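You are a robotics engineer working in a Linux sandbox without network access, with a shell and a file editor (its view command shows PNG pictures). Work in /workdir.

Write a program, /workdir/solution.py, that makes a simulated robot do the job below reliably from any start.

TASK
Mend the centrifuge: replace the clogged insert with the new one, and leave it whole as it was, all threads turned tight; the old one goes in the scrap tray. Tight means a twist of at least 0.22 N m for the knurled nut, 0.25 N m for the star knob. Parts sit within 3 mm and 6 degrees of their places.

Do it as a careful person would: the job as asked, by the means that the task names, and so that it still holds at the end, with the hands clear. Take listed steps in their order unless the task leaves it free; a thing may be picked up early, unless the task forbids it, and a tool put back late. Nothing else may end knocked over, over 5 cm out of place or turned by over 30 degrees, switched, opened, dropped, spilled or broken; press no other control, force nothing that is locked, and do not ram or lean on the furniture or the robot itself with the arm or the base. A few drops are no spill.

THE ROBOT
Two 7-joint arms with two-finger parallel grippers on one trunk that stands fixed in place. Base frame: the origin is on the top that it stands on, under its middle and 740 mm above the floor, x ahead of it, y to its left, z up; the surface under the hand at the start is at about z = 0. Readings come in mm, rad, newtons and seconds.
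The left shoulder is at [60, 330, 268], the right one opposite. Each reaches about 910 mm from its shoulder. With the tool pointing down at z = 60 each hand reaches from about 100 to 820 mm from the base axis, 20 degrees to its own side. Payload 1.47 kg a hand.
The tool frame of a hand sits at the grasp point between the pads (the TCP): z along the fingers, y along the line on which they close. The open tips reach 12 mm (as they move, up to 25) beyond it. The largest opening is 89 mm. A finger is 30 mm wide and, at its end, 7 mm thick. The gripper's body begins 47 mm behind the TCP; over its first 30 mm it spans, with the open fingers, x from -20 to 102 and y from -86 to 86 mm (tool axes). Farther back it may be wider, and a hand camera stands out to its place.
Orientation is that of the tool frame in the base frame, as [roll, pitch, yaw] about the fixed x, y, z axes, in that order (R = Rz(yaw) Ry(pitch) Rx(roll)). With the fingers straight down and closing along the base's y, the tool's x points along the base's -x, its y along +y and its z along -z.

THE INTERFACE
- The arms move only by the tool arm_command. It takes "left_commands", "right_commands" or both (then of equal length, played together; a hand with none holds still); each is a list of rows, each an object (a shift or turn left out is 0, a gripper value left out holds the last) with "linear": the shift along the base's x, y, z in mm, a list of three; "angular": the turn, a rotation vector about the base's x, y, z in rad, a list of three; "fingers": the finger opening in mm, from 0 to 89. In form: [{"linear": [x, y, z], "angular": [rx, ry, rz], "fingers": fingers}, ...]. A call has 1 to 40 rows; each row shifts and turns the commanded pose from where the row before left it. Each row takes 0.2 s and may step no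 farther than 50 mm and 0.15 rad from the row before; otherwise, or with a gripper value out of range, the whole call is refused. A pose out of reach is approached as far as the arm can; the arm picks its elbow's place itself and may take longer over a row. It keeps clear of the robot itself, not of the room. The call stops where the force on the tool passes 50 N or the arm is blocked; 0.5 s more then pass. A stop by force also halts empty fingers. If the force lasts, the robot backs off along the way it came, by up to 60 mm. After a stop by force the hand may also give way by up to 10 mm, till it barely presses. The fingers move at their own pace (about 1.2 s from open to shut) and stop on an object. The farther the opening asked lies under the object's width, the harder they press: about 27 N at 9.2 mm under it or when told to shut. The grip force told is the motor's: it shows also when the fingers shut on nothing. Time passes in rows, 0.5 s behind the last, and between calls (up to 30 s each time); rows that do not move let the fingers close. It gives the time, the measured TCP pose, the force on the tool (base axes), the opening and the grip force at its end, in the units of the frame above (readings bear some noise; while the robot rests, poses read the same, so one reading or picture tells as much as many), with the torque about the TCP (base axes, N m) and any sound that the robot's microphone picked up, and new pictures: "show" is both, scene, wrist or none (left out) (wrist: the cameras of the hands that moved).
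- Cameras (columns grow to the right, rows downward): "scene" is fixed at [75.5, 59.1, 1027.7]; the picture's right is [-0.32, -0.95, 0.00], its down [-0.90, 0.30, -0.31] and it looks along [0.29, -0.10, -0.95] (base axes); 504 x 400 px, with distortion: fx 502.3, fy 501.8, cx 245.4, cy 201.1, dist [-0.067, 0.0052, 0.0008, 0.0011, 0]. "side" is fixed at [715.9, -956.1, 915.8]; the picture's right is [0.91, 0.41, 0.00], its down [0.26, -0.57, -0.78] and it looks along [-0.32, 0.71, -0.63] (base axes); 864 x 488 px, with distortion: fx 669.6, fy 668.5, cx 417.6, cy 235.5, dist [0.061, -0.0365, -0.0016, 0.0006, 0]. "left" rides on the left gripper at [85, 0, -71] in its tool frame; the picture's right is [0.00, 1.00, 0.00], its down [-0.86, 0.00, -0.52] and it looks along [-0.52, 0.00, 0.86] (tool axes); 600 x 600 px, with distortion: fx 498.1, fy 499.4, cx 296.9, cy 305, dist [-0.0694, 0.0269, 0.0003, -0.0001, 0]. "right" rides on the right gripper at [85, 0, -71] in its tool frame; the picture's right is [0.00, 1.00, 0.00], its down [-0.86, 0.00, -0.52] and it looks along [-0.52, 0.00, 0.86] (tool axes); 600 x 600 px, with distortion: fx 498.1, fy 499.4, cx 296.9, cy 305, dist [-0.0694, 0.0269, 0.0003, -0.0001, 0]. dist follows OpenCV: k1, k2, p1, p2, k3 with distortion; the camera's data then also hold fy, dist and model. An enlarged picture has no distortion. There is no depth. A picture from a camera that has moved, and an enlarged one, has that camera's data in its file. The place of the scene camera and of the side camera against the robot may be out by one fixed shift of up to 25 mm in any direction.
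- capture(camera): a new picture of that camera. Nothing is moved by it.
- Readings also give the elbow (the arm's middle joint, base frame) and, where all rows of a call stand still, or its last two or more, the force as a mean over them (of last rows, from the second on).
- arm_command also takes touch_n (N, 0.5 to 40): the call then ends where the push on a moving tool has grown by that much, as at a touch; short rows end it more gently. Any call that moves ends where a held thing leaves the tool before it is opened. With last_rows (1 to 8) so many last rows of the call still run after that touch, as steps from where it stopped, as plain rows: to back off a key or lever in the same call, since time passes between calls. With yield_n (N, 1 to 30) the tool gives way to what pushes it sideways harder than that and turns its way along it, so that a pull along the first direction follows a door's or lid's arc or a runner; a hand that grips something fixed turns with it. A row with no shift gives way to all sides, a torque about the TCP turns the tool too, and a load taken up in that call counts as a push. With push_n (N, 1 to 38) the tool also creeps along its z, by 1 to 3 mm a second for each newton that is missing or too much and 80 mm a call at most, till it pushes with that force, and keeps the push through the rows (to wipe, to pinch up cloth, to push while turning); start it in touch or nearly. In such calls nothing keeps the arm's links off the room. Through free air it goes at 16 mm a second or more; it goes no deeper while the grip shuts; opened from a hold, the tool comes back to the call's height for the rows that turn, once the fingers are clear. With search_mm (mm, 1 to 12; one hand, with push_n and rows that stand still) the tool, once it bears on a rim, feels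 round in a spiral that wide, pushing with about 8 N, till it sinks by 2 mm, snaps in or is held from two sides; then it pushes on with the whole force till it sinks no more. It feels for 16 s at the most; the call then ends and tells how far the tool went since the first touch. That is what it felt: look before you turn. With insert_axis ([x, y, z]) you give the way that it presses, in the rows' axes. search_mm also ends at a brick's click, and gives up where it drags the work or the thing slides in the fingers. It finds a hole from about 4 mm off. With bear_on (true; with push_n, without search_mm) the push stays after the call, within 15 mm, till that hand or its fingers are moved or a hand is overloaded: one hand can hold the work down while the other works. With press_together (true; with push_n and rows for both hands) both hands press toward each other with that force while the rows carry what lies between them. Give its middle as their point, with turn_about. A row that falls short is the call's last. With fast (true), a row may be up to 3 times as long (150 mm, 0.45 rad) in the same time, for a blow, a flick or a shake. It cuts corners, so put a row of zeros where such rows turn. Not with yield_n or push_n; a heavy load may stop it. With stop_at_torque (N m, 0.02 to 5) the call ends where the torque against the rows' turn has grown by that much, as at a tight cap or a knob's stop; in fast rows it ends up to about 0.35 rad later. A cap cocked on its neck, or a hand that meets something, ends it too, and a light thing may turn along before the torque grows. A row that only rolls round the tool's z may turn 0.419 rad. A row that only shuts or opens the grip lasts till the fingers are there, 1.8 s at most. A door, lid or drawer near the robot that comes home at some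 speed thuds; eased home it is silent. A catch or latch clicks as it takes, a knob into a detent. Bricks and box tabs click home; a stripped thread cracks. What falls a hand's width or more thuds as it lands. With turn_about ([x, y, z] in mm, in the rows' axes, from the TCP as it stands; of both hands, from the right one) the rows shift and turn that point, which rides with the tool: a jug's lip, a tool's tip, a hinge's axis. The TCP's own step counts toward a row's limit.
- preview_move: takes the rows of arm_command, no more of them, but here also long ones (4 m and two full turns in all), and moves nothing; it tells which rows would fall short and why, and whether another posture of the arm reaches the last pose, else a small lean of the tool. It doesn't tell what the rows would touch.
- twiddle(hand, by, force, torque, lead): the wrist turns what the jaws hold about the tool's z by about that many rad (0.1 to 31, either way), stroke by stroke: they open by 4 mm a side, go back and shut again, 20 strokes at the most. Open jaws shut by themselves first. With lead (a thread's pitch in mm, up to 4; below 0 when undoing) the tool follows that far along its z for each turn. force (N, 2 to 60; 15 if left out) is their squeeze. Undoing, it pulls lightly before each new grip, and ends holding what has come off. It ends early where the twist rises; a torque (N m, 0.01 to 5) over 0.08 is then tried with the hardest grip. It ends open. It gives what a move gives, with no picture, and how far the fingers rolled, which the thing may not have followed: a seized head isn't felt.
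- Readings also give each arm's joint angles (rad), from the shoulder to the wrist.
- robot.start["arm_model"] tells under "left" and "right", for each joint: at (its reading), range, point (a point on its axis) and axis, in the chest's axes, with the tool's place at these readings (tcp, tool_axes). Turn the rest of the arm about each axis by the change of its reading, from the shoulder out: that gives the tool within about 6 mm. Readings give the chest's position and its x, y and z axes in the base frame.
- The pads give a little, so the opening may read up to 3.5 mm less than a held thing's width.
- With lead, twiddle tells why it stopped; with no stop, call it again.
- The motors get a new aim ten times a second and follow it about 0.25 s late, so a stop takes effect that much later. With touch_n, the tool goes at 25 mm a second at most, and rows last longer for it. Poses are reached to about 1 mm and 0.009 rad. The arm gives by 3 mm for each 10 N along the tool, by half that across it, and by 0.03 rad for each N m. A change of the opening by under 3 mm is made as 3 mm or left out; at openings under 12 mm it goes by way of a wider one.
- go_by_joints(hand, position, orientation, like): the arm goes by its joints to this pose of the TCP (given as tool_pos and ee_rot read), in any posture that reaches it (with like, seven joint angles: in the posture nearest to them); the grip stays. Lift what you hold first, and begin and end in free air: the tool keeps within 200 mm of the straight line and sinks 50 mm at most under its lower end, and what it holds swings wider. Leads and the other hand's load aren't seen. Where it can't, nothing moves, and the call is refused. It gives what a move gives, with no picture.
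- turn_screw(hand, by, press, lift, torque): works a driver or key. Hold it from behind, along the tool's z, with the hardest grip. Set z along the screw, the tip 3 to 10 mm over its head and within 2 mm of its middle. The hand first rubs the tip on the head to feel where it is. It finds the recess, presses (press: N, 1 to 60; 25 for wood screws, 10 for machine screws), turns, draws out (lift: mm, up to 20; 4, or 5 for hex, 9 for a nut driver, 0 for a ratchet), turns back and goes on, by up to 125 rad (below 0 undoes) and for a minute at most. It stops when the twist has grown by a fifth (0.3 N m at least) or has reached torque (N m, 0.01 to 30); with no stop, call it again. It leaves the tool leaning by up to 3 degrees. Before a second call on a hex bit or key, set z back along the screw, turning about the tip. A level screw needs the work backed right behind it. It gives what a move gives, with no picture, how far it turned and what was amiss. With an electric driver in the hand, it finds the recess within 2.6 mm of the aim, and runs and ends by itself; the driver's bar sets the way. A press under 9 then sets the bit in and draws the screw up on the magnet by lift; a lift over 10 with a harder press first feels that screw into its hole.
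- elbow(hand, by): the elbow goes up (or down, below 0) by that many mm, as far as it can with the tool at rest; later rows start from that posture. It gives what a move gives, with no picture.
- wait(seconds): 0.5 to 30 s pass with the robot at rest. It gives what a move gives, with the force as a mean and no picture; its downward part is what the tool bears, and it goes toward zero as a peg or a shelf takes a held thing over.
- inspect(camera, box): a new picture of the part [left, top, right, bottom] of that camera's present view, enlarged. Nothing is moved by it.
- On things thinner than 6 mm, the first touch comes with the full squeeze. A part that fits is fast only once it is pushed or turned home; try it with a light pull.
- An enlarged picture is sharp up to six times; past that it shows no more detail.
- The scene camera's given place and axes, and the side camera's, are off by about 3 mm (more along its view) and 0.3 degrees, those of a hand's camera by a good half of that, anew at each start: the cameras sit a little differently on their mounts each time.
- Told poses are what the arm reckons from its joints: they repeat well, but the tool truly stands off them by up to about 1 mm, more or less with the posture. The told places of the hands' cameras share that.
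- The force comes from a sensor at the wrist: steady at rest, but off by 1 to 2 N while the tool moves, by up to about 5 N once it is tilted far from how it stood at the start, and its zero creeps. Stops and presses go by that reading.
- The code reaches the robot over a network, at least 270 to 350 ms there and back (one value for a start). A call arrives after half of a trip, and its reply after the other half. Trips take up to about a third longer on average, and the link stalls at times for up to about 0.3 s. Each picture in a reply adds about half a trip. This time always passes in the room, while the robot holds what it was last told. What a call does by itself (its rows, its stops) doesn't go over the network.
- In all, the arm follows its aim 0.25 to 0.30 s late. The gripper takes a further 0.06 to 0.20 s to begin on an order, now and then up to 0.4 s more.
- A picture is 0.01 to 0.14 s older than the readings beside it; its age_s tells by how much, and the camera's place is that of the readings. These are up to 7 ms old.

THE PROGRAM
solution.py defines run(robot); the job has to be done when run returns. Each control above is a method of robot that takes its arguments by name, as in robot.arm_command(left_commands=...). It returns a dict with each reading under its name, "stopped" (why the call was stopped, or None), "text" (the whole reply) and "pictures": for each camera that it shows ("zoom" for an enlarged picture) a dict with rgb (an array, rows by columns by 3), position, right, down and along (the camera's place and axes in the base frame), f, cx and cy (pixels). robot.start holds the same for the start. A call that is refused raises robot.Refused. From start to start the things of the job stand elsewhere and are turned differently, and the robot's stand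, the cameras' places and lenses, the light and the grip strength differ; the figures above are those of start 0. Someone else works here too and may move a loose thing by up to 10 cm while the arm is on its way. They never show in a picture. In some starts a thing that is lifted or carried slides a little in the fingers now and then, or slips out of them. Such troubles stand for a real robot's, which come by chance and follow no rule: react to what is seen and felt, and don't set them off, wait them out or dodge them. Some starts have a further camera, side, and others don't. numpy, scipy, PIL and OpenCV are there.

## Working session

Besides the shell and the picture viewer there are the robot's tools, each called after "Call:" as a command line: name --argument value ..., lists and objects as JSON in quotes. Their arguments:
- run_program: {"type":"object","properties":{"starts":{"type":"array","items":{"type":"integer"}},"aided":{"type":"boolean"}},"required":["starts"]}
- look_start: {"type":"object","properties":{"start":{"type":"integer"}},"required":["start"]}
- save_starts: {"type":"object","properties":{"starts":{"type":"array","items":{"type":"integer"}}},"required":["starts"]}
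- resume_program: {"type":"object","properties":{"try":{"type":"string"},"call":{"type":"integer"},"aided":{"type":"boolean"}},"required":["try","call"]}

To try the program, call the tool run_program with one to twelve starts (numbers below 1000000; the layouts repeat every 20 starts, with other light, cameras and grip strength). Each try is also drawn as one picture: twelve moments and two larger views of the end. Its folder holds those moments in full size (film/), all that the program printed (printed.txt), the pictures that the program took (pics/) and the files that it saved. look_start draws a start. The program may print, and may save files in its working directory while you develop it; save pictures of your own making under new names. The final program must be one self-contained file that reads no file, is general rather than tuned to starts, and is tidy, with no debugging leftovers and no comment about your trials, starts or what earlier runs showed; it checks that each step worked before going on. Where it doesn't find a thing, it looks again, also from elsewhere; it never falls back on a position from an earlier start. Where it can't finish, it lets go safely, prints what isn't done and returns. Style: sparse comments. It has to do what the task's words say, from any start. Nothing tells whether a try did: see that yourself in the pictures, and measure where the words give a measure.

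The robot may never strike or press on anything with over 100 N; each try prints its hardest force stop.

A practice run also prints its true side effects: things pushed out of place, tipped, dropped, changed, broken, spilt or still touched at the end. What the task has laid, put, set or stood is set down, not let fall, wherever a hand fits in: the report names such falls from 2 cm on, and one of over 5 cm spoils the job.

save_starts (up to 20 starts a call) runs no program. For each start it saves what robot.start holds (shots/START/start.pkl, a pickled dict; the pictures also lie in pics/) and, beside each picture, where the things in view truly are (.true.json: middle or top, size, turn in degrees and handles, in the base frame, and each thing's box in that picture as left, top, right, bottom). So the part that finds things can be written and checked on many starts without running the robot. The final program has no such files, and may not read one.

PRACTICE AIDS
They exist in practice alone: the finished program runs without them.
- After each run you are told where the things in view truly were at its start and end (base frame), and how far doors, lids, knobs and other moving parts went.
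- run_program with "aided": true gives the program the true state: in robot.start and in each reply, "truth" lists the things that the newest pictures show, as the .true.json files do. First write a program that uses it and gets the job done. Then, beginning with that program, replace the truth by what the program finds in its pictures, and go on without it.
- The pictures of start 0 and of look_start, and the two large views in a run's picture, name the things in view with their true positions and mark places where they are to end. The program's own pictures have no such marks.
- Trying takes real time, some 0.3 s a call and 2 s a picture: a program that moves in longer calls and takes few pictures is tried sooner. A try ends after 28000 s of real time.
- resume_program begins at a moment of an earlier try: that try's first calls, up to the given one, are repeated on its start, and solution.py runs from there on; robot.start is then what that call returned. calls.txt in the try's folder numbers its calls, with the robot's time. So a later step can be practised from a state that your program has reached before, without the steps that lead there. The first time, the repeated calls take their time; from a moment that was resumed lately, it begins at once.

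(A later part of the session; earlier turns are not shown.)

```bash
cd /workdir; cat src/d_job.py; cat src/z_debug.py src/z_exp.py dev/build.sh
```

```text
# ---------------------------------------------------------------- the job

class Job:
    SURE = 0.55
    SURVEY = ((330, 230), (380, 0), (430, -250), (400, -480))
    ELSEWHERE = ((230, 80), (520, 120), (260, -180), (580, -380), (250, 330), (280, -620))

    def __init__(self, robot):
        self.robot = robot
        self.hand, self.helper = Hand(robot, "right"), Hand(robot, "left")
        self.parts = make_parts()
        *self.stack, self.old, self.new = self.parts
        self.table = Table(self.parts)
        self.needed, self.seats, self.stance = [], {}, {}

    def run(self):
        self.stow(self.helper)
        self.survey()
        self.plan()
        for part in self.stack:
            self.persist(self.park, part)
        self.persist(self.scrap, self.old)
        for part in [self.new] + self.stack[::-1]:
            self.persist(self.install, part)
        self.stow(self.hand)

    def persist(self, step, part):
        for _ in range(7):
            try:
                step(part)
                return
            except Mishap as trouble:
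                print(f"{trouble}; looking again")
                self.recover(part)
        raise Failure(f"the {part.name} could not be handled")

    # ---- getting about

    def travel(self, hand, stances, tilt, hover=0.0, opening=None):
        """Goes to above the first (tcp, azimuth) that the arm can get to, and returns that azimuth."""
        for tcp, azimuth in stances[:12]:
            poses = self.table.route(hand, tcp + hover * UP, azimuth, tilt, opening)
            if poses and hand.can_follow(poses + [(tcp, azimuth, tilt)]):
                hand.follow(poses, opening)
                return azimuth
        return None

    def stow(self, hand):
        bearing = 70.0 if hand is self.helper else -25.0
        goal = at(hand.shoulder + 430 * heading(bearing), 420)
        roll = np.clip(hand.azimuth - hand.neutral(hand.position), -140, 140)
        if self.travel(hand, [(goal, hand.neutral(goal) + r) for r in (roll, roll / 2, 0)], 0.0) is None:
            raise Failure(f"the {hand.side} arm cannot be put aside")

    def overlook(self, hand, xy):
        """A picture straight down on a place."""
        point = at(xy, 0)
        far = np.clip(gap(point, hand.shoulder) - 36, 250, 590)
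        goals = [at(hand.shoulder + r * heading(hand.bearing(point)), 420) for r in (far, (far + 420) / 2, 420)]
        opening = None if hand.load else 89
        if self.travel(hand, [(goal, hand.neutral(goal)) for goal in goals], -31.0, opening=opening) is None:
            raise Failure("no view of the table can be reached")
        hand.rest()
        return hand.look()

    def over_spindle(self, part, foot, hover):
        hand, grasp = self.hand, part.grasp
        relief = self.table.relief([part], spindle=False)
        azimuths = self.table.azimuths(hand, at(foot, part.seat), grasp, relief) if grasp.tilt else [hand.neutral(foot)]
        azimuths.sort(key=lambda azimuth: abs(azimuth - self.stance.get(grasp.tilt, azimuth)))
        azimuth = self.travel(hand, [(grasp.tcp(at(foot, part.seat), a), a) for a in azimuths], grasp.tilt, hover,
                              None if hand.load else grasp.opening)
        if azimuth is None:
            raise Mishap(f"there is no way to the spindle for the {part.name}")
        self.stance[grasp.tilt] = azimuth

    # ---- finding things

    def survey(self):
        hand, table = self.hand, self.table
        views, knob = [], None
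        for spots in (self.SURVEY, self.ELSEWHERE):
            for view in [self.overlook(hand, spot) for spot in spots]:
                views.append(view)
                knob = max(knob or self.find_knob(view), self.find_knob(view), key=lambda pose: pose.support)
            table.tray, self.new.pose = self.find_tray(views), self.find_upright(views, self.new)
            if knob.support > self.SURE and table.tray and self.new.pose:
                break
        else:
            raise Failure("the centrifuge, the new insert and the scrap tray were not all found")
        self.set_axis(knob)
        table.chart(views)
        self.over_spindle(self.stack[0], table.axis, 55)
        middle, round_about = hand.azimuth - hand.wrist, []
        hand.go(at(table.axis, 250))
        for turn in (-120, 0, 120):
            hand.roll(middle + turn - hand.azimuth)
            hand.rest()
            round_about.append(hand.look())
        knob = calibrate(round_about, knob)
        if knob.support < self.SURE:
            raise Failure("the star knob does not show on the centrifuge")
        self.set_axis(knob)

    def set_axis(self, knob):
        self.table.axis = at(knob.foot, 0)
        for part in self.stack + [self.old]:
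            part.pose = upright(at(knob.foot, part.seat), knob.yaw)

    @staticmethod
    def find_knob(view):
        """The knob, where it sits on the outer cover."""
        fits = []
        for cover in sweep(view, COVER, upright(at(view.eye, COVER_SEAT)), 300, 3):
            knob = match([view], KNOB, upright(at(cover.foot, KNOB_SEAT)), 8, count=1)
            cover = refine([view.without(KNOB, knob)], COVER, cover)
            fits.append(replace(knob, support=min(knob.support, cover.support) * (gap(knob.foot, cover.foot) < 5)))
        return max(fits, key=lambda pose: pose.support)

    @staticmethod
    def find_tray(views):
        fits = []
        for view in views:
            yellow = (view.green - np.median(view.green) > 0.22) & (view.warmth > np.median(view.warmth)) & ~view.covered
            count, _, stats, middles = cv2.connectedComponentsWithStats(np.uint8(yellow))
            if count > 1 and stats[1:, 4].max() > 4000:
                middle = view.on_level(middles[1 + stats[1:, 4].argmax()], 15)[0]
                fit = match([view], TRAY, upright(at(middle, 0)), 45)
                fits.append(replace(fit, support=fit.support * min(1, 0.3 + support(view, TRAY, fit)[1])))
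        return max([fit for fit in fits if fit.support > Job.SURE], key=lambda pose: pose.support, default=None)

    def find_upright(self, views, part, near=None, reach=320):
        fits = []
        for view in views:
            for guess in sweep(view, part.shape, upright(at(view.eye if near is None else near, 0)), reach, 4):
                fit = match([view], part.shape, guess, 3, count=1)
                others = [p for p in self.parts if p.pose and p is not part]
                if all(gap(fit.foot, p.pose.foot) > p.shape.radius for p in others):
                    fits.append(fit)
        return max([fit for fit in fits if fit.support > 0.7], key=lambda pose: pose.support, default=None)

    def sight(self, hand, part, reach, free="xy"):
        """Looks for a part close to where it should be."""
        pose = match([hand.look()], part.shape, part.pose, reach, free)
        if pose.support < self.SURE or np.linalg.norm(pose.foot - part.pose.foot) > reach + 4:
            raise Mishap(f"the {part.name} is not where it was")
        part.pose = pose
        return pose

    def sight_load(self, hand):
        """Measures how the part sits in the fingers; tells whether it showed."""
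        expected = hand.carried
        pose = match([hand.look()], hand.load.shape, expected, 7, "xyz", hand.axes.T[[0, 2]])
        shown = pose.support > self.SURE and np.linalg.norm(pose.foot - expected.foot) < 14
        if shown:
            hand.carry(hand.load, pose)
        return shown

    def recover(self, part):
        hand = self.hand
        if not hand.load:
            hand.fingers(max(hand.opening, part.grasp.opening))
        near = part.pose.foot if hand.load else at(hand.position, 0)
        if not hand.feel(hand.position[2] + 25, 15):
            raise Failure("the hand is caught")
        view = self.overlook(hand, near)
        self.table.tray = self.find_tray([view]) or self.table.tray
        if hand.load:
            return
        spots = [None] + list(self.SURVEY + self.ELSEWHERE)
        for spot in spots:
            view = view if spot is None else self.overlook(hand, spot)
            pose = self.find_upright([view], part)
            if pose:
                part.pose = pose
                return
        raise Failure(f"the {part.name} is lost")

    # ---- planning

    def plan(self):
        """Keeps room free for the slanted grasps, before anything is put down."""
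        hand, table, cone = self.hand, self.table, self.stack[-1]
        stripped = table.relief(self.stack + [self.old])
        jobs = [(self.old.pose.foot, table.relief(spindle=False)), (at(table.tray.foot, TRAY.floor), stripped),
                (self.new.pose.foot, table.relief(self.parts))]
        for foot, relief in jobs:
            for azimuth in table.azimuths(hand, foot, self.new.grasp, relief)[:2]:
                self.needed.append(self.new.grasp.room(foot, azimuth))
        for spot in table.free_spots(cone, [(hand, cone.grasp)], self.needed, stripped)[:1]:
            self.needed.append(cone.grasp.room(spot, table.azimuths(hand, spot, cone.grasp, stripped)[0]))
            self.needed.append(spot + cone.shape.radius * heading(np.arange(0, 360, 30)))

    # ---- taking and putting

    def pick_up(self, hand, part, grasp):
        """Takes a part that stands on the table; tells whether there was a way to it."""
        foot = part.pose.foot
        azimuths = self.table.azimuths(hand, foot, grasp, self.table.relief([part]))
        if part.shape is KNOB:
            azimuths = [nearest(part.pose.yaw, azimuth, 60) for azimuth in azimuths]
        hover = part.shape.height + 45 - grasp.height + (0 if grasp.tilt else 10)
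        azimuth = self.travel(hand, [(grasp.tcp(foot, a), a) for a in azimuths], grasp.tilt, hover, grasp.opening)
        if azimuth is None:
            return False
        if not hand.feel(foot[2] + grasp.height + hover, 6):
            raise Mishap(f"something stands in the way to the {part.name}")
        pose = self.sight(hand, part, 15)
        if part.shape is KNOB:
            hand.roll(nearest(pose.yaw, azimuth, 60) - azimuth)
        tcp = grasp.tcp(pose.foot, azimuth)
        hand.settle(at(tcp, hand.position[2]))
        if not hand.feel(tcp[2], 5):
            raise Mishap(f"the fingers met something at the {part.name}")
        hand.settle(grasp.tcp(self.sight(hand, part, 5).foot, azimuth))
        hand.close_on(part, part.pose)
        hand.go(hand.position + 20 * UP, 10)
        return True

    def set_down(self, hand, part, grasp, spots, relief):
        """Stands the held part on the first spot that can be reached."""
        offset = hand.carried.foot[2] - (hand.position[2] - grasp.height)
        for spot in spots:
            stances = [(grasp.tcp(spot, a), a) for a in self.table.azimuths(hand, spot, grasp, relief)]
            if self.travel(hand, stances[:12 // len(spots) + 2], grasp.tilt, 45 - offset) is not None:
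                break
        else:
            raise Mishap(f"there is no way to put the {part.name} down")
        self.sight_load(hand)
        part.pose = replace(hand.carried, foot=at(hand.carried.foot, spot[2]))
        touch = hand.position[2] - (hand.carried.foot[2] - spot[2])
        hand.feel(touch - 5, 4, [(touch - 6, touch + 8)])
        if hand.position[2] > touch + 4:
            self.sight_load(hand)
            if hand.carried.foot[2] > spot[2] + 4:
                raise Mishap(f"something is under the {part.name}")
        hand.release(grasp.opening)
        self.sight(hand, part, 6)
        hand.go(hand.position + (part.shape.height + 40 - grasp.height) * UP, 20)

    def take_off(self, part):
        """Lifts the topmost part off the spindle."""
        hand, grasp, foot = self.hand, part.grasp, part.pose.foot
        self.over_spindle(part, foot, SPINDLE_TIP + 35 - foot[2] - grasp.height + 25 * bool(grasp.tilt))
        tcp = grasp.tcp(foot, hand.azimuth)
        hand.settle(at(tcp, hand.position[2]))
        if not hand.feel(tcp[2], 6):
            raise Mishap(f"the fingers met something at the {part.name}")
        hand.settle(tcp)
        seen = self.sight(hand, part, 4, "xyz")
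        part.pose = replace(seen, foot=at(seen.foot if grasp.tilt else foot, foot[2]))
        hand.settle(grasp.tcp(part.pose.foot, hand.azimuth))
        if part.torque:
            self.unscrew(part)
        else:
            hand.close_on(part, part.pose)
        self.sight_load(hand)
        self.seats.setdefault(part.shape, hand.carried.foot)
        if not hand.feel(hand.position[2] + 10, 14):
            raise Mishap(f"the {part.name} does not come off")
        hand.go(hand.position + (SPINDLE_TIP + 20 - hand.carried.foot[2]) * UP, 20)
        self.sight_load(hand)

    def put_on(self, part):
        """Lowers the held part over the spindle until it rests; returns the height of its foot."""
        hand = self.hand
        seat = self.seats[part.shape] if part.grasp.tilt else self.table.axis
        self.over_spindle(part, seat, SPINDLE_TIP + 20 - part.seat)
        hand.settle(hand.position + at(seat, SPINDLE_TIP + 15) - hand.carried.foot)
        self.sight_load(hand)
        hand.settle(hand.position + at(seat, SPINDLE_TIP + 15) - hand.carried.foot)
        above = hand.position[2] - hand.carried.foot[2]
        rest = part.seat + (11 if part.shape is KNOB else 9 if part.torque else 0)
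        inner = {COVER: 120, BOWL: 70, CONE: 11}.get(part.shape, 0)
        bands = [(z + above - 5, z + above + 6) for z in (SPINDLE_TIP - inner, SPINDLE_STEP - inner, rest)]
        centre = hand.position
        offsets = [r * heading(a) for r, n in ((1.3, 6), (2.8, 10)) for a in np.arange(n) * 360 / n]
        for offset in offsets:
            hand.feel(rest + above - 5, 5, bands)
            if hand.carried.foot[2] < rest + (4 if part.torque else 2.5):
                part.pose = replace(hand.carried, foot=at(self.table.axis, hand.carried.foot[2]))
                return
            z = hand.position[2]
            bands.append((z - 5, z + 6))
            hand.go(hand.position + 3 * UP)
            hand.settle(at(centre + offset, z + 3))
        hand.go(at(centre, SPINDLE_TIP + 20 + above), 20)
        raise Mishap(f"the {part.name} does not go down over the spindle")

    # ---- threads

    def stroke_ends(self, part):
        """The lowest and highest azimuth for a grip that the wrist allows."""
        middle = self.hand.azimuth - self.hand.wrist
        if part.shape is not KNOB:
            return middle - 150, middle + 150
        return nearest(part.pose.yaw, middle - 128, 60), nearest(part.pose.yaw, middle + 128, 60)

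    def is_threaded(self, slack):
        """Tries the held part with a light pull."""
        hand = self.hand
        hand.send([{"linear": [0, 0, 2.5]}] + [{}] * 3)
        caught = hand.pull - slack > 2.2
        hand.send([{"linear": [0, 0, -2.5]}])
        return caught

    def unscrew(self, part):
        hand = self.hand
        hand.rest()
        slack = hand.pull
        for _ in range(16):
            low, high = self.stroke_ends(part)
            hand.roll(low - hand.azimuth)
            hand.close_on(part, part.pose)
            if not hand.roll(high - low, PITCH * (high - low) / 360):
                raise Mishap(f"the {part.name} does not turn")
            part.pose = hand.carried
            if part.pose.foot[2] > part.seat + 6.5 and not self.is_threaded(slack):
                return
            hand.release(part.grasp.opening)
        raise Failure(f"the {part.name} does not come off its thread")

    def start_thread(self, part):
        hand = self.hand
        hand.go(hand.position + 2 * UP)
        hand.rest()
        slack = hand.pull
        for _ in range(4):
            low, high = self.stroke_ends(part)
            hand.roll(high - hand.azimuth)
            hand.feel(hand.position[2] - 8, 3, [(0, 400)])
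            hand.roll(low - high, pace=12, push_n=4, stop_at_torque=0.12)
            hand.send([{"linear": [0, 0, 1.2]}])
            part.pose = hand.carried
            if self.is_threaded(slack):
                return
            hand.go(hand.position + 1.5 * UP)
        raise Mishap(f"the {part.name} does not take its thread")

    def screw_down(self, part):
        hand = self.hand
        for _ in range(14):
            hand.release(part.grasp.opening)
            low, high = self.stroke_ends(part)
            hand.roll(high - hand.azimuth)
            hand.rest()
            seen = self.sight(hand, part, 3, "xyz")
            part.pose = replace(seen, foot=at(self.table.axis, seen.foot[2]))
            hand.settle(part.grasp.tcp(part.pose.foot, 0))
            if part.shape is KNOB:
                hand.roll(nearest(part.pose.yaw, high, 60) - hand.azimuth)
            hand.rest()
            idle = hand.twist
            hand.close_on(part, part.pose)
            turn = nearest(hand.azimuth, low, 60) - hand.azimuth
            near = part.pose.foot[2] < part.seat + 3
            done = hand.roll(turn, PITCH * turn / 360, 4 if near else 23, stop_at_torque=0.1)
            if not done:
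                for _ in range(30):
                    hand.rest()
                    if hand.twist - idle > 0.40:
                        hand.release(part.grasp.opening)
                        return
                    hand.roll(-2)
            part.pose = hand.carried
        raise Failure(f"the {part.name} does not get tight")

    # ---- the steps

    def park(self, part):
        hand, table = self.hand, self.table
        if hand.load is not part:
            if not table.on_spindle(part.pose):
                return
            self.take_off(part)
        relief = table.relief([part])
        needed = self.needed[:-2] if part is self.stack[-1] else self.needed
        for keep in (needed, []):
            spots = table.free_spots(part, [(hand, part.grasp)], keep, relief)
            if spots:
                return self.set_down(hand, part, part.grasp, spots[:4], relief)
        raise Failure(f"there is no room for the {part.name}")

    def scrap(self, part):
        hand, table = self.hand, self.table
        if hand.load is not part:
            if table.in_tray(part.pose):
                return
            if table.on_spindle(part.pose):
                self.take_off(part)
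            elif not self.pick_up(hand, part, part.top_grasp):
                raise Mishap(f"there is no way to the {part.name}")
        grasp = part.grasp if abs(hand.hold.axes[0, 2]) > 0.4 else part.top_grasp
        self.set_down(hand, part, grasp, [at(table.tray.foot, TRAY.floor)], table.relief([part]))
        table.tray = self.find_tray([self.overlook(hand, table.tray.foot)]) or table.tray
        if not table.in_tray(part.pose):
            raise Mishap(f"the {part.name} is not in the tray")

    def shift(self, part):
        """Stands a part somewhere that leaves room for its own grasp."""
        grasp = part.top_grasp or part.grasp
        for hand in (self.hand, self.helper):
            relief = self.table.relief([part])
            if not self.table.azimuths(hand, part.pose.foot, grasp, relief):
                continue
            spots = self.table.free_spots(part, [(hand, grasp), (self.hand, part.grasp)], self.needed[:2], relief)
            if hand is self.helper:
                self.stow(self.hand)
            moved = spots and self.pick_up(hand, part, grasp)
            if moved:
                self.set_down(hand, part, grasp, spots[:4], relief)
            if hand is self.helper:
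                self.stow(hand)
            if moved:
                return
        raise Mishap(f"there is no way to the {part.name}")

    def install(self, part):
        hand = self.hand
        if hand.load is not part and not self.pick_up(hand, part, part.grasp):
            self.shift(part)
            if not self.pick_up(hand, part, part.grasp):
                raise Mishap(f"there is no way to the {part.name}")
        self.put_on(part)
        if part.torque:
            self.start_thread(part)
            self.screw_down(part)
        else:
            hand.release(part.grasp.opening)
        part.pose = replace(part.pose, foot=at(self.table.axis, part.seat))
        seen = self.sight(hand, part, 4, "xyz")
        if abs(seen.foot[2] - part.seat) > 2.5:
            raise Mishap(f"the {part.name} is not home")
        part.pose = replace(part.pose, foot=at(self.table.axis, part.seat))
        hand.go(at(hand.position, max(SPINDLE_TIP + 45, hand.position[2] + 25)), 30)


def run(robot):
    job = Job(robot)
    try:
        job.run()
        print("The centrifuge is mended.")
    except (Failure, Mishap) as trouble:
        print(f"Not done: {trouble}.")


# ================= DEBUG
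import traceback, time as _time, pickle as _pickle, sys as _sys
_LOG = open("log.txt", "w")
_S = {"t": 0, "n": 0, "truth": {}, "views": []}
def _r(a, k=1): return np.round(np.array(a, float), k).tolist()
def log(*a):
    _LOG.write("%.0f #%d " % (_S["t"], _S["n"]) + " ".join(str(x) for x in a) + "\n"); _LOG.flush()
class _Robot:
    def __init__(s, r): s.r = r; s.start = r.start; s.Refused = r.Refused
    def __getattr__(s, k):
        f = getattr(s.r, k)
        def call(**kw):
            try: out = f(**kw)
            except s.r.Refused as e:
                log("REFUSED", k, str(e)[:200]); raise
            _S["n"] += 1; _S["t"] = out.get("t", _S["t"]); who = "<".join(_sys._getframe(i).f_code.co_name for i in (2, 3, 4))
            if k == "arm_command":
                side = "left" if "left_commands" in kw else "right"
                extra = [l for l in out["text"].split("\n") if not l.startswith(("left", "right", "chest", "t:", "stopped"))]
                log(" ", side[0], who, len(kw[side + "_commands"]), out[side + "_tool_pos"], "q7 %.0f" % np.degrees(out[side + "_joint angles"][6]), "F", out[side + "_contact_force"], "Tz", out[side + "_ft_torque"][2],
                    "w", out[side + "_opening"], out[side + "_gripper_force"], (out["stopped"] or "")[:90], extra or "")
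            elif k == "preview_move" and "every row is in reach" not in out["text"]: log("  preview", out["text"][:260].replace("\n", " "))
            elif k == "capture":
                _S["cap"] = _S["n"]
                _S["truth"] = {t["name"]: t for t in out.get("truth", []) if "centre" in t}
            return out
        return call
def _fmt(x):
    if isinstance(x, Part): return x.name
    if isinstance(x, Pose): return "P(%s y%.0f l%.0f s%.2f)" % (_r(x.foot, 2), x.yaw, x.lean, x.support)
    if isinstance(x, Hand): return x.side
    if isinstance(x, (float, np.floating)): return "%.1f" % x
    if isinstance(x, np.ndarray) and x.size < 5: return str(_r(x))
    if isinstance(x, (bool, int, str, type(None), np.bool_)): return str(x)
    if isinstance(x, Lathe) or x is TRAY: return next(k for k, v in globals().items() if v is x)
    return "."
def _wrap(owner, name, enter=True):
    f = getattr(owner, name) if owner else globals()[name]
    static = owner and isinstance(owner.__dict__[name], staticmethod)
    def g(*a, **k):
        args = [_fmt(x) for x in a]
        if enter: log(">", name, *[x for x in args if x != "."])
        try: out = f(*a, **k)
        except (Mishap, Failure) as e:
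            log("!", name, e); raise
        if out is not None or not enter: log("<", name, *([] if enter else [x for x in args if x != "."]), "=", _fmt(out))
        return out
    if owner: setattr(owner, name, staticmethod(g) if static else g)
    else: globals()[name] = g
for _n in "survey plan pick_up set_down take_off put_on unscrew start_thread screw_down park scrap shift install recover stow right_up find".split():
    if hasattr(Job, _n): _wrap(Job, _n)
for _n in "travel find_knob find_tray find_upright is_threaded".split():
    if hasattr(Job, _n): _wrap(Job, _n, False)
_wrap(None, "calibrate", False)
_look = Hand.look
def _look2(self):
    v = _look(self); v.number = _S["cap"]
    _S["views"].append(dict(n=v.number, side=self.side, tcp=v.tcp, tool=v.tool, opening=v.opening, told=v.told, mount=self.mount.copy(), truth=_S["truth"], fits=[]))
    return v
Hand.look = _look2
_match = match
def match(views, shape, pose, reach, *a, **k):
    out = _match(views, shape, pose, reach, *a, **k)
    who = _sys._getframe(1).f_code.co_name
    if who.startswith("sight"):
        log("  ", who, _fmt(shape), _fmt(out), "d", _r(out.foot - pose.foot, 2))
        _S["views"][-1]["fits"].append((_sys._getframe(2).f_code.co_name, who, _fmt(shape), pose.foot, pose.axes, out.foot, out.axes, out.support))
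    return out
_run = run
def run(robot):
    _init = Job.__init__
    def init(self, r): _init(self, r); _S["job"] = self
    Job.__init__ = init
    try: _run(_Robot(robot))
    except Exception:
        log(traceback.format_exc()); print(traceback.format_exc()[-700:])
    j = _S["job"]
    log("mount", _r(j.hand.mount, 2), "axis", j.table.axis)
    _pickle.dump(dict(views=_S["views"], fixed=j.table.fixed.astype(np.int16), mount=j.hand.mount, axis=j.table.axis), open("dump.pkl", "wb"))
    print("t", _S["t"])
def _exp(self):
    self.stow(self.helper); self.survey(); self.plan()
    k=self.stack[0]
    self.persist(self.park,k); self.persist(self.install,k)
Job.run=_exp
#!/bin/sh
cd /workdir/src
cat a_vision.py b_arm.py c_table.py d_job.py > clean.py
if [ "$1" = clean ]; then cp clean.py ../solution.py; else cat clean.py z_debug.py $1 > ../solution.py; fi
python3 -m pyflakes clean.py 2>/dev/null; python3 -c "import clean"
```

```bash
cd /workdir; ls runs; ls runs/012_start0 runs/012_start0/pics | head -60; cat runs/012_start0/printed.txt | tail -30; cat dev/vt.py
```

```text
002_start0
003_start0
004_start0
005_start0
006_start0
007_start0
008_start0
009_start0
010_start0
011_start1
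011_start12
011_start13
011_start15
011_start17
011_start2
011_start3
011_start7
011_start8
011_start9
012_start0
012_start12
012_start3
012_start4
runs/012_start0:
calls.txt
dump.pkl
film
film.png
log.txt
pics
printed.txt
solution.py

runs/012_start0/pics:
000_left.json
000_left.png
000_right.json
000_right.png
000_scene.json
000_scene.png
000_side.json
000_side.png
008_right.json
008_right.png
013_right.json
013_right.png
018_right.json
018_right.png
023_right.json
023_right.png
031_right.json
031_right.png
035_right.json
035_right.png
039_right.json
039_right.png
051_right.json
051_right.png
117_right.json
117_right.png
121_right.json
121_right.png
124_right.json
124_right.png
128_right.json
128_right.png
133_right.json
133_right.png
140_right.json
140_right.png
147_right.json
147_right.png
151_right.json
151_right.png
155_right.json
155_right.png
160_right.json
160_right.png
164_right.json
164_right.png
169_right.json
169_right.png
173_right.json
the star knob is not where it was; looking again
Not done: the star knob is lost.
t 320.1
import sys,json,glob,numpy as np,cv2
sys.path.insert(0,'/workdir/src')
from clean import *
from PIL import Image
# camera axes in tool frame
def view(f,opening=89,mount=None):
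    if not f.startswith('/'): f='/workdir/runs/'+f
    d=json.load(open(f[:-4]+'.json')); d['rgb']=np.array(Image.open(f).convert('RGB'))
    A=np.array([d['right'],d['down'],d['along']])
    c,s=0.8565,0.5162
    B=np.array([[0,1,0],[-c,0,-s],[-s,0,c]])
    tool=A.T@B; u,_,v=np.linalg.svd(tool); tool=u@v
    tcp=np.array(d['position'])-tool@np.array([85,0,-71.])
    v=View(d,tcp,tool,opening,np.zeros(3) if mount is None else mount); v.name=f.replace('/workdir/runs/','').replace('/pics','')
    return v
def draw(v,items,size=420,crop=True,pad=25,mask=False):
    im=np.uint8(255*(v.rgb/255)**0.7)
    if mask: im[v.covered]=im[v.covered]*0.6+np.array([80,0,0])
    px=[v.project(v.edges_of(s,p,5)[0]) for s,p in items]
    if crop and px:
        a=np.clip(np.vstack(px),0,600); c=(a.min(0)+a.max(0))/2; h=(a.max(0)-a.min(0)).max()/2+pad
    else: c=np.array([300,300.]); h=300
    k=size/2/h; M=np.array([[-k,0,size/2+k*c[0]],[0,-k,size/2+k*c[1]]])
    out=cv2.warpAffine(im,M,(size,size),flags=cv2.INTER_CUBIC)
    for a in px:
        for q in a@M[:,:2].T+M[:,2]: cv2.circle(out,tuple(np.int32(q*16)),14,(0,255,0),-1,cv2.LINE_AA,4)
    cv2.putText(out,v.name[-26:],(2,12),0,0.4,(255,255,0))
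    return out
def sheet(ims,n,f='/workdir/pics/a.png'):
    ims=list(ims)
    while len(ims)%n: ims.append(np.zeros_like(ims[0]))
    Image.fromarray(np.vstack([np.hstack(ims[i:i+n]) for i in range(0,len(ims),n)])).save(f)
```

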